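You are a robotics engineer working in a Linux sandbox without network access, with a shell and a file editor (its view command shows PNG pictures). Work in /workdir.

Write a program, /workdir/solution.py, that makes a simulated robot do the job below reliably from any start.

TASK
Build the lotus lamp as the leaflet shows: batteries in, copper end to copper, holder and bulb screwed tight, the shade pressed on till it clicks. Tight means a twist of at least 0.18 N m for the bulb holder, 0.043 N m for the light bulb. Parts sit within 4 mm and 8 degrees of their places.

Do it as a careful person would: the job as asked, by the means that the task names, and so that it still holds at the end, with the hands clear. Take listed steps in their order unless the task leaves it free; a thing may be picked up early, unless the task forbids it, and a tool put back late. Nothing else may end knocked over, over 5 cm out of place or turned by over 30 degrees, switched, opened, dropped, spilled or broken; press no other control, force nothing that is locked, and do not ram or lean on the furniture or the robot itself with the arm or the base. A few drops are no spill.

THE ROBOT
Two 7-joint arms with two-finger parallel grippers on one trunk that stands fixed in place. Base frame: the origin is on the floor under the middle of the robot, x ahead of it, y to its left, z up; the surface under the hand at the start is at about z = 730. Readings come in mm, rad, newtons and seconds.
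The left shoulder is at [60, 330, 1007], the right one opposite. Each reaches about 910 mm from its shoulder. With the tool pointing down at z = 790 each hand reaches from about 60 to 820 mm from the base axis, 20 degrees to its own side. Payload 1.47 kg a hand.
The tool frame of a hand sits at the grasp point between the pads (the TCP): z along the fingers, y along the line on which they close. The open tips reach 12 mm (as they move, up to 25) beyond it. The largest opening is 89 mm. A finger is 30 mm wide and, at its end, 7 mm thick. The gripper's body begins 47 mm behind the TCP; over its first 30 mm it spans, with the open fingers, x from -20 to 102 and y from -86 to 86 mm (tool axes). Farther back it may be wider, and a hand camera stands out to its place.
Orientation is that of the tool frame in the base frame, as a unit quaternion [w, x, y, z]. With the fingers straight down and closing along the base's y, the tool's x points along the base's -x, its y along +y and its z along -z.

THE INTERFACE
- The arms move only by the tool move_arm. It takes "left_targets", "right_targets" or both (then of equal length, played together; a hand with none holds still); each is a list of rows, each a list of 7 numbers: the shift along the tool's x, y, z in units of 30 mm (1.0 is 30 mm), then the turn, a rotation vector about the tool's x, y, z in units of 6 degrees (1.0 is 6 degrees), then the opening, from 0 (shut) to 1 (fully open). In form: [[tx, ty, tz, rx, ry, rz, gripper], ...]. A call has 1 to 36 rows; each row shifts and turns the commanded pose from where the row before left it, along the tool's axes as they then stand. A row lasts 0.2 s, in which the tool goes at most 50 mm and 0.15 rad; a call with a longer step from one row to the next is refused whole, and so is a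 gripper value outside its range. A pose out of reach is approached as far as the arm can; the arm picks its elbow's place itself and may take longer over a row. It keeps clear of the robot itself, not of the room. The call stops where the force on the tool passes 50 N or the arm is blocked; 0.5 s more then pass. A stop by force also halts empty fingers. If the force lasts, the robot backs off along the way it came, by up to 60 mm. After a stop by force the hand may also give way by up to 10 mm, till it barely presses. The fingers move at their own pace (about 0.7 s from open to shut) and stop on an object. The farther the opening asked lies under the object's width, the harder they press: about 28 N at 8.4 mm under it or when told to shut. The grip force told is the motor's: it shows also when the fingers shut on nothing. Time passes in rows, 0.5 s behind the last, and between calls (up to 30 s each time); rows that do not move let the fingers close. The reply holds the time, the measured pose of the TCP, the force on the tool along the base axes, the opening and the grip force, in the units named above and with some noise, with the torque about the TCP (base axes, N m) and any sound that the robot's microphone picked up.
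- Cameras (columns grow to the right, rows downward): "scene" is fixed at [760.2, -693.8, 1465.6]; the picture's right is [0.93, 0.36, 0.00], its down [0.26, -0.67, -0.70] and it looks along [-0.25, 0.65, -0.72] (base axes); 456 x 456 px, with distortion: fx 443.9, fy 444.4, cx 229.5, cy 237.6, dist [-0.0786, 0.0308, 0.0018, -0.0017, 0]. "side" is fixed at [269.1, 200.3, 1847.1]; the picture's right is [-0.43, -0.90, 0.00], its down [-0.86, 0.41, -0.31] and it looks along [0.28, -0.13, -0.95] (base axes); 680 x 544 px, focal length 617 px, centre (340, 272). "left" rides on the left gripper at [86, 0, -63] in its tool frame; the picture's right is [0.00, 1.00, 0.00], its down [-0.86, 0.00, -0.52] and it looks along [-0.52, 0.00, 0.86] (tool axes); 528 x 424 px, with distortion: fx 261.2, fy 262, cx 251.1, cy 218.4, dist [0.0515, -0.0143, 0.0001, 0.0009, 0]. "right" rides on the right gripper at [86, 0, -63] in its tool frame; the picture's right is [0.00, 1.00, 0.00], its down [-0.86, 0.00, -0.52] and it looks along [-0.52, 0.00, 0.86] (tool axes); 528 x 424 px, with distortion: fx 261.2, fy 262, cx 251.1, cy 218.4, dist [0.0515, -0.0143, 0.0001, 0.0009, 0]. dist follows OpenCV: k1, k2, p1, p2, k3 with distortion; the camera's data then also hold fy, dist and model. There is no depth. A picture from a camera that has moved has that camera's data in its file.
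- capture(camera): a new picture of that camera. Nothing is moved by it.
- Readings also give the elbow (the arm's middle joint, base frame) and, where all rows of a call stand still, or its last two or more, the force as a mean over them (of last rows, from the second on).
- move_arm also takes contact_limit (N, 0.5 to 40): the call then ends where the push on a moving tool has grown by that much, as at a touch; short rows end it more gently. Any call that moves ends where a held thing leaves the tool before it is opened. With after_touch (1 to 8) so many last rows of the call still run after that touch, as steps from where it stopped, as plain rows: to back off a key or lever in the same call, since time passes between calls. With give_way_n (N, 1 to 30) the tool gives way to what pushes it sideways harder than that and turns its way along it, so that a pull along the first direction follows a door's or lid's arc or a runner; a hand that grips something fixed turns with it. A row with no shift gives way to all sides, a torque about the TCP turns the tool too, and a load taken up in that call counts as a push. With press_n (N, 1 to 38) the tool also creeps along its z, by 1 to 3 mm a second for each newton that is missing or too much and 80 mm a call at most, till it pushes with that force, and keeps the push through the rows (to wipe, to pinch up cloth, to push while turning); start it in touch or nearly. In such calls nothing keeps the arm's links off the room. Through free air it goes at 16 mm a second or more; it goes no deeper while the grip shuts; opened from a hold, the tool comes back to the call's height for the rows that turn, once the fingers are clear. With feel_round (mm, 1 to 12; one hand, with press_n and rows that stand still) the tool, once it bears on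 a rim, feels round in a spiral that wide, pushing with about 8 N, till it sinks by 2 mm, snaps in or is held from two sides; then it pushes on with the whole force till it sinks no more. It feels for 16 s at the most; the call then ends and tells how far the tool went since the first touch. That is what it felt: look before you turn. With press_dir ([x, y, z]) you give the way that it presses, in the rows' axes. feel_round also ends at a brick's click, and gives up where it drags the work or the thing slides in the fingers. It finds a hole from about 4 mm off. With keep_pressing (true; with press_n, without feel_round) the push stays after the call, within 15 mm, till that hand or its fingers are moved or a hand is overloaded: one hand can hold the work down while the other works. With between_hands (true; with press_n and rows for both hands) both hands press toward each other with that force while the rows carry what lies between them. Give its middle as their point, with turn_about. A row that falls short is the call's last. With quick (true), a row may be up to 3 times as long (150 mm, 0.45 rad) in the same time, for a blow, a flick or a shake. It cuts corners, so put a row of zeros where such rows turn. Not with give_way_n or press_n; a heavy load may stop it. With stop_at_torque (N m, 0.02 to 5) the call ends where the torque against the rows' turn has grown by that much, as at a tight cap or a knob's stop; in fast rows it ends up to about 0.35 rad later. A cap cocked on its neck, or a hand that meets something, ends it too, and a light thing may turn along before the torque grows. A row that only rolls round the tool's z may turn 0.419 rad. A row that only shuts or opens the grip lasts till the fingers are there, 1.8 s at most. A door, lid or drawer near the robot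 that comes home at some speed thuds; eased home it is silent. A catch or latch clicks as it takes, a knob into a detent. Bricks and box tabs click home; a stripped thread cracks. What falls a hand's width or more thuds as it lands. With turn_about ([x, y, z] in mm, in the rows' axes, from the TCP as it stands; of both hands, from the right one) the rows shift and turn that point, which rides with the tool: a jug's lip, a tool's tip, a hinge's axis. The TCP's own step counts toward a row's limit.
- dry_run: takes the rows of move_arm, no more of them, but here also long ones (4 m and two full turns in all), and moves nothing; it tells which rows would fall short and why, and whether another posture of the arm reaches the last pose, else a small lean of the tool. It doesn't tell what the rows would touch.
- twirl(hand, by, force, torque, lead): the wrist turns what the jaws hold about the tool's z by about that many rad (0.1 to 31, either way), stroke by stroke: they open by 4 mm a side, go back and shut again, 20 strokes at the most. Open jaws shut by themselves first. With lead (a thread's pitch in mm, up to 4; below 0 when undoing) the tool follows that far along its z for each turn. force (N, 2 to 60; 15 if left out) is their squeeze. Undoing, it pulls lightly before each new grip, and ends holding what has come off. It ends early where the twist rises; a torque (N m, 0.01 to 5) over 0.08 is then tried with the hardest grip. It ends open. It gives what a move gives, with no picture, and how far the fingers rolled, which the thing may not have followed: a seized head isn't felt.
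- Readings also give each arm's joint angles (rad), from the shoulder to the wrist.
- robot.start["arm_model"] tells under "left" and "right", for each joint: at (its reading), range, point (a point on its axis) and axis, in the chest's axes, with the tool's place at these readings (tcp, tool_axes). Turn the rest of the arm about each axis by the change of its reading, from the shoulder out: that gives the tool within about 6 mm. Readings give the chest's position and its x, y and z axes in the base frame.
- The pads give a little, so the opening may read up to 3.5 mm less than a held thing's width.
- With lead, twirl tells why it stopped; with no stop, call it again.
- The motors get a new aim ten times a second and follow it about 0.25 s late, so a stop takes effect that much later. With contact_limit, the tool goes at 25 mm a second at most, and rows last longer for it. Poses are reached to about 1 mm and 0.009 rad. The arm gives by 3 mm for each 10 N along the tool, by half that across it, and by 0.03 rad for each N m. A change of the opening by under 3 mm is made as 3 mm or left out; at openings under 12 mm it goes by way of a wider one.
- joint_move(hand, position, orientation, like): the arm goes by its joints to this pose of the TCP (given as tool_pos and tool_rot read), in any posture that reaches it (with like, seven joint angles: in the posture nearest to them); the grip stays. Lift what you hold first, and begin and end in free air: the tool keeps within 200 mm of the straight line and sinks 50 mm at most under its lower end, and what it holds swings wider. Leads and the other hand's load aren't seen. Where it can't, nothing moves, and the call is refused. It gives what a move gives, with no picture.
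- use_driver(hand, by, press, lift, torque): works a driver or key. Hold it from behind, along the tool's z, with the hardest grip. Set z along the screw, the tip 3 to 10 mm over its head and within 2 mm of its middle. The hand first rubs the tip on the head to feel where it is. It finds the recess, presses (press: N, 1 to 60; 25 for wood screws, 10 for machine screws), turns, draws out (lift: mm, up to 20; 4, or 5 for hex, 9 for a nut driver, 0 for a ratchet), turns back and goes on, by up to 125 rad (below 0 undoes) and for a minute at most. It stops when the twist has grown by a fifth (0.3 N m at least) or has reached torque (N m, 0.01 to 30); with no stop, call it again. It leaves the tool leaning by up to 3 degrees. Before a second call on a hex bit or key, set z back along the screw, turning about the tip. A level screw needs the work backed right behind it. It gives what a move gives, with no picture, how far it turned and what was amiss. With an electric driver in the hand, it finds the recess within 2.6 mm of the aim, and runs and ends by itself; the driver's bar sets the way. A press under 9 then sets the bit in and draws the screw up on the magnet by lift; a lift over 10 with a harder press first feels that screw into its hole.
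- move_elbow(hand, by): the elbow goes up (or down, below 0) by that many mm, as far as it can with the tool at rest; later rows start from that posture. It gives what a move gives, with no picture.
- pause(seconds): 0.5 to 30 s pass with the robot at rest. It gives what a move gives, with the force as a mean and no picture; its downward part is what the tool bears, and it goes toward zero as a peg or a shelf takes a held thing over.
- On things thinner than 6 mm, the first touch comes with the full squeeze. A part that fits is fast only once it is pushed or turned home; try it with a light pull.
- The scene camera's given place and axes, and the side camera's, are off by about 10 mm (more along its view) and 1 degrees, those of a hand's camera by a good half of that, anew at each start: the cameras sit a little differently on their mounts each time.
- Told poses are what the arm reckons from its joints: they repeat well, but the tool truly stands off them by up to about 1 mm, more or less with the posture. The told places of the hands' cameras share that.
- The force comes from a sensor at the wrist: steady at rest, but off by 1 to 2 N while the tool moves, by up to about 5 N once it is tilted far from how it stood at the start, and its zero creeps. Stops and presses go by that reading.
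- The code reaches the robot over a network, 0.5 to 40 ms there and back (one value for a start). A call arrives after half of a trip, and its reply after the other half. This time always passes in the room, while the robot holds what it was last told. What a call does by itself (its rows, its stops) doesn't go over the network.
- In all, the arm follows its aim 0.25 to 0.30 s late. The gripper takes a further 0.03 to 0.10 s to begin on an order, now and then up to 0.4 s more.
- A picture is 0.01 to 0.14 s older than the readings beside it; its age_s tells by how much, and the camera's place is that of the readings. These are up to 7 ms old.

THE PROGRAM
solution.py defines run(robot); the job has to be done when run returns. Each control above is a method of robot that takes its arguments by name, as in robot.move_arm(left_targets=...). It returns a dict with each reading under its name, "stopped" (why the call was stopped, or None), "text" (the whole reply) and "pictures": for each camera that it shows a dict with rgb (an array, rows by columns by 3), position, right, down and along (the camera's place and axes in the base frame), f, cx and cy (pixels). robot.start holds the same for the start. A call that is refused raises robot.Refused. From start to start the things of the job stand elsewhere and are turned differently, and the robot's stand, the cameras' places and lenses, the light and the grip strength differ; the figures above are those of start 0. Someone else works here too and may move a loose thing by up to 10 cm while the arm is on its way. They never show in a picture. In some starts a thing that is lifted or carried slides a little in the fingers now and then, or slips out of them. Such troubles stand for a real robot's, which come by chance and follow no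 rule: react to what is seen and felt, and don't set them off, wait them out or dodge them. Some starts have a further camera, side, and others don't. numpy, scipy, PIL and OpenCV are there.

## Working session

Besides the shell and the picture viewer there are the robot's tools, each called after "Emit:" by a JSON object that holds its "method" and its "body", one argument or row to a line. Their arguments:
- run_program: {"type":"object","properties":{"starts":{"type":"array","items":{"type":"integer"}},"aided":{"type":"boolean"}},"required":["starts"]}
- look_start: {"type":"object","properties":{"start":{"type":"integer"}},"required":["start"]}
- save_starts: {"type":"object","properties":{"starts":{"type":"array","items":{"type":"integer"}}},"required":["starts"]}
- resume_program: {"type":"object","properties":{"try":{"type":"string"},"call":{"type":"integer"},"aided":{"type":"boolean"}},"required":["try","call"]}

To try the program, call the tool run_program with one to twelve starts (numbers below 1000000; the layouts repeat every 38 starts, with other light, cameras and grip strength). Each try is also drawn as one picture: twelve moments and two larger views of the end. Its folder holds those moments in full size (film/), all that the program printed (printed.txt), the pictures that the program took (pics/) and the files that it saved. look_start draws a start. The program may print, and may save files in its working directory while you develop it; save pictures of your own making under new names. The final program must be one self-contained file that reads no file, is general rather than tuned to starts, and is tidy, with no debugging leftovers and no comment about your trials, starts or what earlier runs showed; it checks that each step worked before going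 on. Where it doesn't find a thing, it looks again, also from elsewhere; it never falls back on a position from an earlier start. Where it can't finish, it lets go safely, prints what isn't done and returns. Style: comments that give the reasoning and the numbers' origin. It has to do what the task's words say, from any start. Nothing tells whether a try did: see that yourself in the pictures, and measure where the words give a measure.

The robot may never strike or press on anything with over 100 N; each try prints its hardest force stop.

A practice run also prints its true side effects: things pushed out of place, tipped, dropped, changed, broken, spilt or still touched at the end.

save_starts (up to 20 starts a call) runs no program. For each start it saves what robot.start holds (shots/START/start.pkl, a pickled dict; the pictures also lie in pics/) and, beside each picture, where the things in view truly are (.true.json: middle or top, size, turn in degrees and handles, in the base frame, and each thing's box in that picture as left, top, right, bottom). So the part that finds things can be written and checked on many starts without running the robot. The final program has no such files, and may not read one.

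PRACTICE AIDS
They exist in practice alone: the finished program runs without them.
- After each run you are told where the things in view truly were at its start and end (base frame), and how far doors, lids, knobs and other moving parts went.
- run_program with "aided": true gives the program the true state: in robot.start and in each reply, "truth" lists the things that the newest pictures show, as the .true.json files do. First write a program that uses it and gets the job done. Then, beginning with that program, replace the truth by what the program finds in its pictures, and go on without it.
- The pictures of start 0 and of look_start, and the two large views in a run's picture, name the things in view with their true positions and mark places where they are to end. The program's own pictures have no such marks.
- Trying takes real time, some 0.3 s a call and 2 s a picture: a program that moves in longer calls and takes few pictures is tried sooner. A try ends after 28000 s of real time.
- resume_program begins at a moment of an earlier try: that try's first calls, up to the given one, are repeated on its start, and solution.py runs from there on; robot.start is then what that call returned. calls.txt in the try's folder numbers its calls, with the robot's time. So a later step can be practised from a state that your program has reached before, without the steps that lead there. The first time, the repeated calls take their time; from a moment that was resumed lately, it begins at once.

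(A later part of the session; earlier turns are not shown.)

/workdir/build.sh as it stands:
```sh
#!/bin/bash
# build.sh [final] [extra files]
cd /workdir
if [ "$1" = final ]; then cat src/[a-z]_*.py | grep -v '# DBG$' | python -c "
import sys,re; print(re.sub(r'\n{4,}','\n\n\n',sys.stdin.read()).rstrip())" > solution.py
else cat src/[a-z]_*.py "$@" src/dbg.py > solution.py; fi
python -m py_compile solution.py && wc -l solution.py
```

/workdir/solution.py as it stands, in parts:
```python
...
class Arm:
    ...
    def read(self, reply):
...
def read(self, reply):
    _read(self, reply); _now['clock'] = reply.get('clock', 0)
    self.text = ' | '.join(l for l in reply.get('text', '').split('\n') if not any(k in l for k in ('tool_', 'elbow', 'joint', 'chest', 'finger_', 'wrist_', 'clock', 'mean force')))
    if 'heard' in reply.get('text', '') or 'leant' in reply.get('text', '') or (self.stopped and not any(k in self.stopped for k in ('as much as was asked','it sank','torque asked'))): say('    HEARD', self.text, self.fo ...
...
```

```bash
cd /workdir && cat runs/051_start228/log.txt | cut -c1-200; ls runs/051_start228; cat src/j_job.py
```

```text
== the bulb holder at 216 mm at 826 s, call 574, real 1375
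    wound up right [-102.   30.  131.  123.   -5.   66.  122.]
      stage right [-100.   28.  133.  108.   -4.   80.  125.] [-79.  16. 103. 101.  -3.  81.  97.] [ 498. -168. 1084.]
      stage right [-79.  17. 103. 101.  -4.  81.  97.] [-58.  -8.  73. 101.  -3.  82.  69.] [ 509. -213. 1079.]
    lamp 0.32 [434.7   78.09 730.  ] 48.6 [ 0.32 -0.67]
    SEARCHED 0.38 [433.64  78.4  730.  ] 105.3 [-0.  0.  1.]
    lamp 0.37 [433.71  78.16 730.  ] 105.5 [ 0.07 -0.24]
    SEARCHED 0.37 [433.72  78.07 730.  ] 105.6 [-0.  0.  1.]
    skew [-0.39  1.53 -1.73]
    inspect 0.79 [537.21 -84.   751.24] [0.01 0.01 1.  ] [ 0.89 -0.02  0.2 ]
    cost 0.1
    grasp right [537.41 -83.76 780.59] [-0.01 -0.01 -1.  ] 3 in part [ 0.   -0.   45.86] [-0. -0. -1.]
    last look 0.76 [-0.63  0.16  0.33]
    gap 22.4 28.4 [ 0.4 -0.1 -0.8]
    lamp 0.5 [433.68  77.72 730.  ] 105.9 [-0.03 -0.45]
    SEARCHED 0.52 [433.72  77.59 730.  ] 166.2 [0. 0. 1.]
    in hand 0.72 [-0.87  0.    1.51] [-0.45 -0.73 -0.08] 22.4
    going to 216.0 True 219.9 [-0.3  0.2  0.5]
    lamp 0.49 [433.74  77.97 730.  ] 105.9 [ 0.03 -0.19]
    SEARCHED 0.49 [433.73  77.97 730.  ] 106.0 [0. 0. 1.]
    down to 219.9 beside [ 0.35 -0.24]
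    SEAT bulb holder 0.68 [-0.18 -0.23 -0.52] [0.34 0.73 0.  ]
    skew [-0.11  0.39 -2.65]
== tightening the bulb holder at 982 s, call 621, real 1933
    lamp 0.49 [433.43  78.17 730.  ] 106.1 [-0.27  0.  ]
    SEARCHED 0.49 [433.41  78.18 730.  ] 106.1 [ 0. -0.  1.]
    twirl [434.1  79.  980.5] fingers rolled: 16.197 | strokes: 7
    twirl [433.5  78.8 979.5] fingers rolled: 8.604 | strokes: 6 | stopped: the twist at the wrist rose to the torque asked for
    SEAT bulb holder 0.72 [ 0.64  0.28 -0.03] [1.15 0.16 0.  ]
== the light bulb at 236 mm at 1126 s, call 630, real 2680
    inspect 0.85 [ 457.55 -305.83  746.35] [ 0.97 -0.25  0.05] [ 0.21  0.09 -1.49]
    cost 6.9
    grasp right [ 463.43 -307.32  762.09] [ 0.05 -0.01 -1.  ] -17 in part [-13.37   7.72  28.5 ] [ 0.87 -0.5  -0.  ]
    last look 0.81 [0.04 0.05 0.02]
    gap 22.0 27.9 [ 1.  -0.3 -0.1]
    lamp 0.48 [432.98  78.   730.  ] 104.4 [-0.73 -0.16]
    SEARCHED 0.56 [433.07  78.14 730.  ] 157.0 [ 0. -0.  1.]
    lamp 0.57 [433.11  78.19 730.  ] 157.1 [0.04 0.04]
    in hand 0.75 [ 1.83 -0.09  1.13] [ 0.12  0.47 -0.02] 22.0
    going to 238 False 241.2 [-1.1 -0.2  6.4]
    going to 238 False 241.2 [-0.6  0.6 11.3]
    going to 238 False 241.1 [-1.7 -0.3 15.9]
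    lamp 0.56 [433.09  78.15 730.  ] 157.1 [0.02 0.01]
    down to 241.1 beside [0.83 1.51]
    SEAT light bulb 0.66 [-0.34 -0.51 -0.56] [-1.19 -0.24 -0.02]
    skew [ 0.01  0.75 -2.18]
== tightening the light bulb at 1170 s, call 666, real 2809
    lamp 0.54 [433.05  77.98 730.  ] 157.5 [-0.01 -0.16]
    SEARCHED 0.55 [433.08  78.01 730.  ] 157.4 [ 0. -0.  1.]
    twirl [ 433.2   78.8 1013.8] fingers rolled: 9.634 | strokes: 5
    twirl [ 433.8   79.  1012.6] fingers rolled: 2.217 | strokes: 3 | stopped: the twist at the wrist rose to the torque asked for
    SEAT light bulb 0.62 [-0.48 -0.38  0.38] [ 0.06 -0.08  0.  ]
== the shade at 236 mm at 1257 s, call 675, real 3236
    inspect 0.83 [ 341.32 -368.37  751.95] [-0.57 -0.81 -0.16] [-4.02 -6.45 -1.38]
    cost 15.5
    grasp right [ 344.65 -370.74  764.66] [-0.17  0.3  -0.94] -116 in part [ 0.  13.2 29.5] [-0. -1. -0.]
    last look 0.87 [ 0.5  -0.    0.16]
    gap 43.5 28.0 [ 1.  -0.4 -0.6]
    lamp 0.56 [433.15  78.11 730.  ] 157.0 [ 0.08 -0.04]
    SEARCHED 0.56 [433.15  78.1  730.  ] 157.1 [ 0. -0.  1.]
    in hand 0.9 [ 0.79 -0.04  1.42] [ 0.56  0.09 -0.02] 43.5
    going to 237 False 236.9 [ 2.3 -0.4  0.2]
    going to 234 False 236.9 [ 2.5 -0.2  5.2]
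    going to 234 False 236.8 [3.  0.7 8.8]
    lamp 0.53 [432.81  78.26 730.  ] 157.1 [-0.26  0.12]
    SEARCHED 0.53 [432.82  78.28 730.  ] 157.1 [0. 0. 1.]
    down to 236.8 beside [-0.    0.35]
    SEAT shade 0.88 [ 0.27 -0.07 -0.16] [ 0.07 -0.08  0.  ]
    skew [-0.46  1.6  -1.24]
== pressing the shade home at 1337 s, call 706, real 3711
    lamp 0.57 [433.1   78.02 730.  ] 157.3 [ 0.03 -0.12]
    press 1051.4 [ 0.6 -0.4  2.6] 
    press 1051.2 [ 0.  -0.7  5.5] 
    press 1051.2 [ 0.9 -0.2  7.2] 
    press 1051.0 [ 0.4 -0.5 10.8] 
    press 1050.8 [ 0.1 -0.2 13.3] 
    HEARD heard: snap [-1.  -2.2 15.6] [ 433.    78.4 1049.5]
    press 1049.5 [-1.  -2.2 15.6] heard: snap
    SEAT shade 0.92 [-0.08 -1.09  0.08] [-0.96  0.42 -0.02]
      stage right [ 97.  32. -73.  76.  30.  93. -18.] [ 67.  15. -52.  83.  21.  91. -13.] [ 518.  -81. 1096.]
end 1365 s, call 727, real 3840
calls.txt
dbg.pkl
film
film.png
log.txt
pics
printed.txt
solution.py

# ---------------------------------------------------------------- the steps of the job

class Job(Bench):
    def steps(self):
        """The leaflet's steps in their order, each as its name, a method and that method's arguments."""
        steps = [("the first battery", self.insert_battery, 1), ("the second battery", self.insert_battery, -1)]
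        for kind, seat, yaw in STACK:
            steps.append((f"the {kind.name} at {seat} mm", self.put_on, kind, seat, yaw))
            # The torques asked lie 40 % over those that count as tight; the pitches were measured.
            if kind is HOLDER:
                steps.append(("tightening the bulb holder", self.tighten, kind, seat, 1.25, 0.25))
            if kind is BULB:
                steps.append(("tightening the light bulb", self.tighten, kind, seat, 2.8, 0.06))
        return steps + [("pressing the shade home", self.press_shade)]

    # ---- the lamp's place

    def best_stand(self):
        """A place for the lamp on the bare table that both hands reach from above, and a turn for the batteries."""
        grid, here = self.map.grid, self.lamp.frame[:3, 3]
        parts = self.map.distances(self.map.footprint(np.vstack([thing.cloud for thing in self.loose] + [grid[0, :1]])))
        # Each part needs a hand that reaches both it and the lamp. A hand that only watches stands 100 mm nearer.
        reach = np.max([arm.distance(grid) for arm in self.arms], axis=0) - 100
        for thing in (thing for thing in self.loose if thing.kind is not STAND):
            able = [self.nearest(thing.centre)] + [arm for arm in self.arms if arm.distance(thing.centre) < 600]
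            reach = np.maximum(reach, np.min([arm.distance(grid) for arm in able], axis=0))
        # Straight down and above the stem, a hand reaches 660 mm; beside the lamp it needs 170 mm to work.
        cost = 0.4 * np.maximum(reach - 560, 0) + 5 * np.maximum(reach - 645, 0) + 0.3 * np.maximum(170 - parts, 0)
        cost += 0.5 * np.maximum(430 - grid[..., 0], 0)
        for place, _ in self.missed:
            cost += np.maximum(170 - np.linalg.norm(grid - place, axis=2), 0)
        for space, least in ((parts, 72), (self.map.distances(self.map.boards), 64),
                             (self.map.distances(~self.map.table), 85)):
            cost += 20 * np.maximum(least - space, 0)
        flat = self.lamp.frame[2, 3] < TABLE + 1
        spot = here
        if not flat or cost[self.map.cells(here)] > cost.min() + (40 if self.lamp.count(BATTERY) else 15):
            # It is carried just above the boards, so its way must not lead nearer to a part than it stands.
            least = min(64, parts[self.map.cells(here)] - 3)
            spots = grid.reshape(-1, 3)[np.argsort(cost, axis=None)[:6000]]
            spot = next((s for s in spots if parts[self.map.cells(np.linspace(here, s, 40))].min() > least), here)
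            spot = spot if not flat or np.linalg.norm((spot - here)[:2]) > 12 else here
        yaw = bearing(self.lamp.frame[:3, 0])
        if self.lamp.count(BATTERY) < 2:
            # With the cradles across the nearer arm's line, that hand can lean along them from either end.
            off = wrap(self.nearest(spot).heading(spot) + 90 - yaw, 180)
            yaw += off if abs(off) > 20 or spot is not here else 0
        return pose([*spot[:2], TABLE], turn(UP * yaw))

    def stand_lamp(self):
        """Moves the lamp to its best place, if it is not there, by its stem or else by the bulb holder."""
        goal = self.best_stand()
        say("  stand", self.lamp.frame[:3, 3], round(bearing(self.lamp.frame[:3, 0])), "->", goal[:3, 3], round(bearing(goal[:3, 0])))  # DBG
        if np.allclose(goal, self.lamp.frame, atol=[0.05, 0.05, 0.05, 1], rtol=0):
            return
        arm = self.nearest(self.lamp.frame[:3, 3])
        self.measure_lamp(arm)
        goal = self.best_stand()
        handle = next((part for part in self.lamp.parts if part.kind is HOLDER), self.lamp.parts[1])
        rest = np.vstack([part.cloud for part in self.lamp.parts if part is not handle])
        room = self.room(arm, lamp=carry(self.lamp.frame, rest))
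        for _, hand, width in room.grasps(arm, Thing(handle.kind, self.lamp.frame @ handle.frame)):
            end = goal @ inverse(self.lamp.frame) @ hand
            if abs(hand[:3, 1] @ self.lamp.frame[:3, 2]) < 0.02 and arm.strain(end) < 5:
                break
        else:
            return print("There is no way to grip the lamp, so it stays where it is.")
        say("    grasp", arm.side, hand[:3, 3], hand[:3, 2], round(arm.roll(hand)), round(arm.roll(end)))  # DBG
        self.travel(arm, arm.drawn_in(shifted(hand, UP * 45)), width + 20, [hand, end])
        if self.lamp.locate([arm.look()], 5) > 5:
            raise Trouble("the lamp has been moved")
        if arm.touch(hand, 4):
            raise Trouble("the fingers met something above the lamp")
        arm.fingers(0)
        say("    gap", arm.gap)  # DBG
        if abs(arm.gap - width) > 4:
            raise Trouble("the fingers did not close on the lamp")
        try:
            # The arm sags 4 mm under the lamp's 12 N, which leaves 4 mm above the boards.
            arm.move(shifted(hand, UP * 14), step=5, free=False)
            say("    lifted", arm.force, arm.pose[:3, 3])  # DBG
            arm.move(shifted(end, UP * 14), step=8, free=False)
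        finally:
            arm.touch(shifted(arm.command, UP * (end[2, 3] - arm.command[2, 3])), 16, 2)
            self.lamp.frame = arm.command @ inverse(end) @ goal
            self.lamp.frame = pose([*self.lamp.frame[:2, 3], TABLE], turn(UP * bearing(self.lamp.frame[:3, 0])))
            self.let_go(arm, 20)
            self.rise(arm)

    # ---- batteries

    def cradle_poses(self, arm, part, seat, margin):
        """Hand poses that lay a battery, sitting so in the tool, in its seat: (tipped, level), or None.

        The hand is rolled about the battery, as little as it takes to keep the margin from the stem.
        """
        room, boxes, axis = self.room(arm), gripper_boxes(14), seat[:3, 2]
        stem, across = carry(self.lamp.frame, STEM.cloud), np.cross(axis, UP)
        flat_end = carry(seat, -25 * UP)
        tip = pose(flat_end, turn(9 * across)) @ pose(-flat_end)
        hands = [seat @ pose(rot=turn(UP * spin)) @ inverse(part) for spin in range(0, 360, 3)]
        hands = [hand for hand in hands if hand[2, 2] < 0 and abs(hand[2, 1]) < 0.4]
        for hand in sorted(hands, key=lambda hand: abs(hand[2, 1])):
            both = [shifted(tip @ hand, UP * 8), shifted(hand, UP * 3)]
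            behind = shifted(hand, UP * 25 - 40 * unit(hand[:3, 2] * [1, 1, 0]))
            easy = arm.strain(hand) < 15 and arm.stretch(behind) < 636
            if easy and all(box_distance(each, boxes, stem) > margin and room.headroom(each, boxes) > 0
                            and room.clearance(arm, each, boxes[6:]) > margin + 1 for each in both):
                return tip @ hand, hand
        return None

    def insert_battery(self, side):
        arm = self.nearest(self.lamp.frame[:3, 3])
        if self.placed is None:
            copper = self.lamp.copper_end(side, self.measure_lamp(arm))
            seat = pose([0, side * CRADLE, 21], turn([0, 90 * copper, 0]))
            arm = self.fetch(BATTERY, lambda arm, part: self.cradle_poses(arm, part, self.lamp.frame @ seat, 4.5))
            self.make_way(arm, self.lamp.frame[:3, 3])
            if not any(self.lay_battery(arm, seat) for _ in range(4)):
                raise Trouble("the battery does not go into its cradle")
            # A finger that bears on the foot would jam as it opens.
            arm.move(shifted(arm.command, UP * 2), free=False)
            self.let_go(arm, 4.5)
            self.placed = Thing(BATTERY, seat)
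            self.back_from_cradle(arm)
        seat = self.placed.frame
        views = self.look_at(arm, carry(self.lamp.frame, seat[:3, 3]), 240)
        self.lamp.locate(views)
        frame, score = best_fit(BATTERY, self.lamp.frame @ seat, views, 0.6)
        off, self.placed = inverse(self.lamp.frame @ seat) @ frame, None
        say("    SEAT battery", round(score, 2), off[:3, 3], off[:3, 2])  # DBG
        draw(BATTERY.shape, frame, views, "seat")  # DBG
        if score < 0.4:
            raise Trouble("the battery is not in its cradle")
        if np.linalg.norm(off[:3, 3]) > 3.5 or off[2, 2] < np.cos(np.radians(6)):
            self.loose.append(Thing(BATTERY, frame))
            raise Askew("the battery does not lie right in its cradle")
        self.lamp.add(BATTERY, seat)

    @staticmethod
    def back_from_cradle(arm):
        """Draws the hand out past the stem; only then may it swerve toward the shoulder."""
        back = -unit(arm.command[:3, 2] * [1, 1, 0])
        arm.move(shifted(arm.command, UP * 18), shifted(arm.command, UP * 22 + back * 28),
                 arm.drawn_in(shifted(arm.command, UP * 45 + back * 95)), step=15)

    def lay_battery(self, arm, seat):
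        """The plates leave only 1.6 mm of play, so the flat end goes in first and feels its way to its plate."""
        part = self.held[1]

        def poses():
            for margin in (4, 3, 2):
                found = self.cradle_poses(arm, part.frame, self.lamp.frame @ seat, margin)
                if found:
                    return found
            raise Trouble("the hand cannot reach the cradle with the battery")

        # The hand comes from behind, where the camera sees the foot past the fingers: first from above the stem.
        for behind, above in ((95, 235), (40, 25)):
            hand = poses()[1]
            back = -unit(hand[:3, 2] * [1, 1, 0])
            if above > 100:
                self.travel(arm, arm.drawn_in(shifted(hand, back * behind + UP * above)))
            else:
                self.travel(arm, arm.drawn_in(shifted(hand, back * 100 + UP * 50)), then=[hand])
                arm.move(shifted(hand, back * behind + UP * above), step=30)
            view = arm.look()
            self.check_grip([view])
            view.hide(self.carried().cloud)
            moved = self.lamp.locate([view])
            draw(self.lamp, self.lamp.frame, [view], "foot")  # DBG
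            if moved > 15:
                return False
        tipped, hand = poses()
< truncated lines 265-268 >
...])  # DBG
        arm.touch(shifted(arm.command, plate * 6.5), 4, 0.8)
        along = plate * ((arm.pose - tipped)[:3, 3] @ plate - 0.7)
        say("    slid", bool(arm.stopped), (arm.pose - tipped)[:3, 3] @ plate, arm.force)  # DBG
        arm.move(shifted(hand, along + UP * 8), step=2, free=False)
        arm.touch(shifted(hand, along - UP), 6, 1.5)
        high = (arm.pose - hand)[2, 3]
        say("    lowered", round(high, 1), arm.force, "roll", round(np.degrees(np.arcsin(hand[2, 1]))))  # DBG
        if high > 4.5:
            self.back_from_cradle(arm)
        return high <= 4.5

    # ---- the parts on the stem

    @staticmethod
    def rim(kind):
        """The height at which a part's underside meets what it goes onto: the holder's neck or the stem's top."""
        return 249 if kind in (BULB, SHADE) else STEM_TOP

    @staticmethod
    def release(kind):
        """How far the fingers open to let a part go. Round the crown, the inner petals leave little room."""
        return 4.5 if kind is CROWN else 8

    def placing(self, arm, kind, part, seat, yaw, reserve):
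        """The part's frame on the lamp, in that of its equal turns which is best for the hand, or None.

        With reserve, room is left for a part that comes to sit a little otherwise in the fingers than planned.
        """
        boxes = np.concatenate([gripper_boxes(kind.grips[0][0] + more) for more in (0, 4)])
        watcher, room = hand_cloud(self.post(self.other(arm))), self.room(arm)
        options = []
        for spin in np.arange(0, 360, kind.period or 10):
            target = pose(UP * seat, turn(UP * (yaw + spin - 90)))
            hand = self.lamp.frame @ target @ inverse(part)
            high = shifted(hand, UP * (self.lamp.top + 15 - seat))
            # With the camera's side toward the watcher, the watcher sees the part between the fingers.
            cost = arm.strain(high) + abs(wrap(split(hand[:3, :3])[1] + 90 * arm.sign)) / 15
            options.append((cost + 2 * (40 - box_distance(high, boxes, watcher)), hand, target))
        for cost, hand, target in sorted(options, key=lambda option: option[0])[:6]:
            entered = shifted(hand, UP * max(0, self.rim(kind) - 7 - seat - 6 * (kind is SHADE)))
            if (cost < (55 if reserve else 120) and box_distance(entered, boxes, self.lamp.cloud) > reserve - 0.5
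                    and room.wrist_room(arm, entered) > 15 + 15 * reserve):
                return target
        return None

    def put_on(self, kind, seat, yaw):
        if self.placed is None:
            self.bring(kind, seat, yaw)
        self.check_seat(kind, self.placed.frame)

    def bring(self, kind, seat, yaw):
        """Fetches a part and lets it go on the lamp."""
        # An upright hand meets the stem's top with the part at 170. What slides on from there may turn as it lands.
        fall = max(0, 170 - seat) / (2 if kind.period else 4)
        arm = self.fetch(kind, lambda arm, part: self.placing(arm, kind, part, seat, yaw, True) is not None, fall)
        part = self.held[1]
        for each in self.arms:
            each.heard = ""
        # How it was taken is known better than pictures tell it, so at first only a clear slide counts.
        for least in (4.5, 4.5, 0, 0, 0):
            target = self.placing(arm, kind, part.frame, seat, yaw, False)
            if target is None:
                raise Trouble(f"the hand cannot reach the lamp with the {kind.name}")
            # It rises to the lamp's height well beside it, in case the lamp has been moved.
            hover = shifted(self.lamp.frame @ target @ inverse(part.frame), UP * (self.lamp.top + 15 - seat))
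            onward = [hover, shifted(hover, -UP * 35)]
            self.travel(arm, arm.drawn_in(shifted(hover, 130 * level(68 * arm.sign))), then=onward)
            self.to_post(self.other(arm))
            self.travel(arm, hover, then=onward[1:])
            views = [self.watch(), arm.look()]
            if self.find_lamp_past(views[0]) < 15:
                self.check_grip(views, least)
                if self.thread(arm, target):
                    break
        else:
            raise Trouble(f"the {kind.name} does not go onto the lamp")
        self.let_go(arm, self.release(kind))
        self.placed, self.doubted = Thing(kind, target), False
        self.rise(arm)

    def find_lamp_past(self, view, least=1.5):
        """Follows the lamp in the watcher's picture, past the carried part; tells how far it has moved."""
        clear = view.clear.copy()
        if self.held:
            view.hide(self.carried().cloud)
        moved = self.lamp.locate([view], least)
        draw(self.lamp, self.lamp.frame, [view], "watch")  # DBG
        view.clear = clear
        return moved

    def thread(self, arm, target):
        """Lowers the carried part onto the lamp as far as the hand can follow; true if it is on."""
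        part, seat = self.held[1], target[2, 3]
        hand, rim = self.lamp.frame @ target @ inverse(part.frame), self.rim(part.kind)

        def height():
            return self.carried().frame[2, 3] - self.lamp.frame[2, 3]

        boxes = np.concatenate([gripper_boxes(arm.gap + more) for more in (0, self.release(part.kind))])
        room, lowest = self.room(arm), rim - 7
        while lowest > seat - 1:
            deeper = shifted(hand, UP * (lowest - 2 - seat))
            if min(box_distance(deeper, boxes, room.points), room.headroom(deeper, boxes) - 5,
                   room.wrist_room(arm, deeper) - 20) <= 0:
                break
            lowest -= 2
        arm.move(shifted(hand, UP * (np.flatnonzero(self.lamp.girth).max() + 5 - seat)), step=15)
        free, home = arm.force, seat + PROUD.get(part.kind, 0) + 2.5
        for goal in (max(lowest, rim - 12), lowest, lowest):
            if height() < goal + 1.5:
                continue
            stopped = arm.touch(shifted(arm.command, UP * (goal - height())), 7, 5)
            say("    going to", goal, stopped, round(height(), 1), arm.force - free)  # DBG
            # A part may catch on the top or where the thread ends, at 210. Lower down, feeling would drag the lamp.
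            if stopped and height() > max(home, 195):
                before = arm.pose  # DBG
                arm.press(8, feel_round=3.5)
                say("    FELT", round(height(), 1), (arm.pose - before)[:3, 3], arm.stopped[25:80], arm.force - free)  # DBG
            if height() > rim - 3.5 or (stopped and height() < home):
                break
            # Hand and lamp together give about 0.3 mm for each newton sideways; that much is taken off.
            arm.command = shifted(arm.command, 0.3 * (arm.force - free) * [1, 1, 0])
        # Only if the lamp still stands under the part has the way down been the stem's.
        self.find_lamp_past(self.watch(), 3)
        beside = np.linalg.norm((self.carried().frame - self.lamp.frame)[:2, 3])
        say("    down to", round(height(), 1), "beside", (self.carried().frame - self.lamp.frame)[:2, 3])  # DBG
        # A part that has stuck on the thread is cocked and would stay there.
        if height() < min(rim - 3.5, max(home + 6, lowest + 3, 200)) and beside < 6:
            return True
        self.rise(arm)
        return False

    def measure_part(self, kind, target):
        """How a part on the lamp stands, in the lamp's frame, and its agreement with both hands' pictures."""
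        self.take_over(self.worker or self.nearest(self.lamp.frame[:3, 3]))
        views = [self.watch(), self.worker.look()]
        score, frame = 0.0, self.lamp.frame @ target
        # It may have turned as it fell, or have stopped short.
        guesses = [frame @ pose(rot=turn(UP * by)) for by in np.arange(0, kind.period or 1, 12)]
        guesses += [shifted(frame, UP * by) for by in np.arange(8, STEM_TOP - target[2, 3], 8)]
        for guess in guesses:
            guess = fit(kind.shape, guess, views, 5.0, (1, 1, 4, 2, 2, 10))
            agreed = agreement(kind.shape, guess, views)
            if agreed > score + 0.08:
                score, frame = agreed, guess
            if score > (0.6 if kind.period else 0.45):
                break
        if score < 0.45:        # or it may hang on the stem's top, cocked
            top = shifted(guesses[0], UP * (self.rim(kind) - 5 - target[2, 3]))
            guess, agreed = best_fit(kind, top, views, 0.6)
            if agreed > 0.5 and np.linalg.norm((guess - top)[:3, 3]) < 15:
                score, frame = agreed, guess
        draw(kind.shape, frame, views, "seat")  # DBG
        frame = inverse(self.lamp.frame) @ frame
        say("    SEAT", kind.name, round(score, 2), (frame - target)[:3, 3], turn_vector(frame[:3, :3] @ target[:3, :3].T))  # DBG
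        return frame, score

    def check_seat(self, kind, target):
        """Accepts the part within half of the 4 mm and 8 degrees allowed; else it is set right."""
        loose = PROUD.get(kind, 0)
        for tries_left in (3, 2, 1, 0):
            frame, score = self.measure_part(kind, shifted(target, UP * loose))
            if score < 0.35:
                # The lamp may have been moved, so the part counts as lost only if a fresh look does not show it.
                self.placed, self.doubted = None if self.doubted else self.placed, True
                raise Trouble(f"the {kind.name} is not to be seen on the lamp")
            high = frame[2, 3] - target[2, 3] - loose
            turned_by = wrap(bearing(frame[:3, 0]) - bearing(target[:3, 0]), kind.period) if kind.period else 0
            if high < 2.5 + loose / 2 and abs(turned_by) < (4 if tries_left else 7):
                self.placed = None
                self.lamp.add(kind, target @ pose(rot=turn(UP * turned_by)))
                # Each new part shifts the watcher's fit a little. A large shift means that the lamp has moved.
                self.worker = self.worker if self.align_watcher() < 5 else None
                return
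            if tries_left:
                self.set_right(Thing(kind, self.lamp.frame @ frame), high, turned_by)
        raise Trouble(f"the {kind.name} does not sit as it should")

    def set_right(self, thing, high, turned_by):
        """Takes a part where it sits on the stem, rights it if it is cocked, turns it back and lowers it."""
        arm, hub = self.worker, np.r_[self.lamp.frame[:2, 3], thing.centre[2]]
        tilt = swing(thing.frame[:3, 2], self.lamp.frame[:3, 2])
        change = pose(hub - UP * high, turn(-UP * turned_by) @ turn(tilt * (np.linalg.norm(tilt) > 4))) @ pose(-hub)
        grasp = self.plan_grasp(arm, thing, lambda arm, part: arm.strain(change @ thing.frame @ inverse(part)) < 20)
        if grasp is None:
            self.take_over(self.other(arm))
            raise Askew(f"the {arm.side} hand cannot grip the {thing.kind.name} on the lamp")
        self.grip(arm, thing, *grasp[1:])
        end = change @ arm.command
        arm.move(shifted(end, UP * (high + 1)), step=3, free=False)
        arm.touch(end, 7)
        self.let_go(arm)
        self.rise(arm)

    def over_lamp(self, height, gap):
        """Brings the working hand, pointing down, above the lamp; returns its pose at that height of the TCP."""
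        self.take_over(self.worker or self.nearest(self.lamp.frame[:3, 3]))
        arm = self.worker
        for _ in range(3):
            hand = pose(carry(self.lamp.frame, UP * height), tool(arm.heading(self.lamp.frame[:3, 3])))
            above = shifted(hand, UP * (self.lamp.top + 45 - height))
            self.to_post(self.other(arm))
            self.travel(arm, above, gap, [hand])
            if self.find_lamp_past(self.watch()) < 2:
                return hand
        raise Trouble("the lamp does not stand still")

    def tighten(self, kind, seat, pitch, torque):
        width, low, _ = kind.grips[0]
        hand = self.over_lamp(seat + PROUD[kind] + low + fingertip(width), width + 12)
        arm = self.worker
        if arm.touch(hand, 4):
            raise Trouble(f"the fingers met the {kind.name}")
        # Three calls turn it twice as far as its thread is long.
        tight = any(arm.twirl(by=4.5 * PROUD[kind] / pitch, force=15, torque=torque, lead=pitch) for _ in range(3))
        self.rise(arm)
        frame = self.measure_part(kind, pose(UP * seat))[0]
        if not tight or frame[2, 3] > seat + 2.5:
            raise Trouble(f"the {kind.name} is not screwed home")

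    def press_shade(self):
        """Pushes on the shade's tip, which the nearly shut fingers straddle, till it clicks in."""
        def clicked():
            return any(sound in arm.heard for arm in self.arms for sound in ("snap", "click"))

        if clicked():
            return
        hand = self.over_lamp(STACK[-1][1] + SHADE.height + 12, 12)
        arm = self.worker
        arm.touch(hand, 4)
        # The stretched arm gives 0.3 to 0.6 mm for each newton, so steps of 2 mm reach 44 N, under the stop at 50.
        start, free = arm.command, arm.force[2]
        for depth in range(2, 32, 2):
            arm.run([shifted(start, -UP * depth)] * 2)
            say("    press", arm.pose[2, 3], arm.force, arm.heard)  # DBG
            if clicked() or arm.stopped or arm.force[2] - free > 42:
                break
        if arm.stopped:
            arm.lose_track()
        # The fingers open only once the push is off.
        arm.run([start] * 3)
        arm.lose_track()
        arm.fingers(50)
        self.rise(arm)
        self.measure_part(SHADE, pose(UP * STACK[-1][1]))  # DBG
        if not clicked():
            raise Trouble("the shade has not clicked")


def run(robot):
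    job = Job(robot)
    failing = (Trouble, robot.Refused, ValueError, IndexError, cv2.error)      # the last three from senseless pictures
    steps, fresh, failures = job.steps(), False, 0
    steps, fresh = resume(job, steps)  # DBG
    while steps and failures < 8:
        name, step, *arguments = steps[0]
        say("==", name, "at", clock())  # DBG
        try:
            if not fresh:
                job.clear_hands()
                job.survey()
                # A part that is not yet checked, screwed or pressed home must not be shaken or lifted by.
                if job.placed is None and step in (job.insert_battery, job.put_on):
                    job.stand_lamp()
                fresh = True
            snap(job, name, len(steps))  # DBG
            step(*arguments)
            steps, failures, job.missed = steps[1:], 0, []
        except failing as trouble:
            print(f"At {name}: {trouble}.")
            say("!! TROUBLE", trouble, where())  # DBG
            snap(job, "TROUBLE " + str(trouble))  # DBG
            if enough(): return  # DBG
            fresh, failures = isinstance(trouble, Askew), failures + 1
    try:
        job.clear_hands()
    except failing as trouble:
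        print(f"At the end: {trouble}.")
    print("Not done: " + ", ".join(step[0] for step in steps) + "." if steps else "The lamp is built.")
```

```bash
cd /workdir && ./build.sh final && python unused.py; awk 'length > 120 {print FNR": "length}' solution.py; wc -l solution.py; grep -n -E "DBG|say\(|draw\(|snap\(" solution.py; cp solution.py tmp/final_052.py; rm -rf tmp/src052; cp -r src tmp/src052; python -c "import ast;ast.parse(open('solution.py').read())"
```

```text
1989 solution.py
unused globals {'run'}
unused attrs set()
1989 solution.py
```

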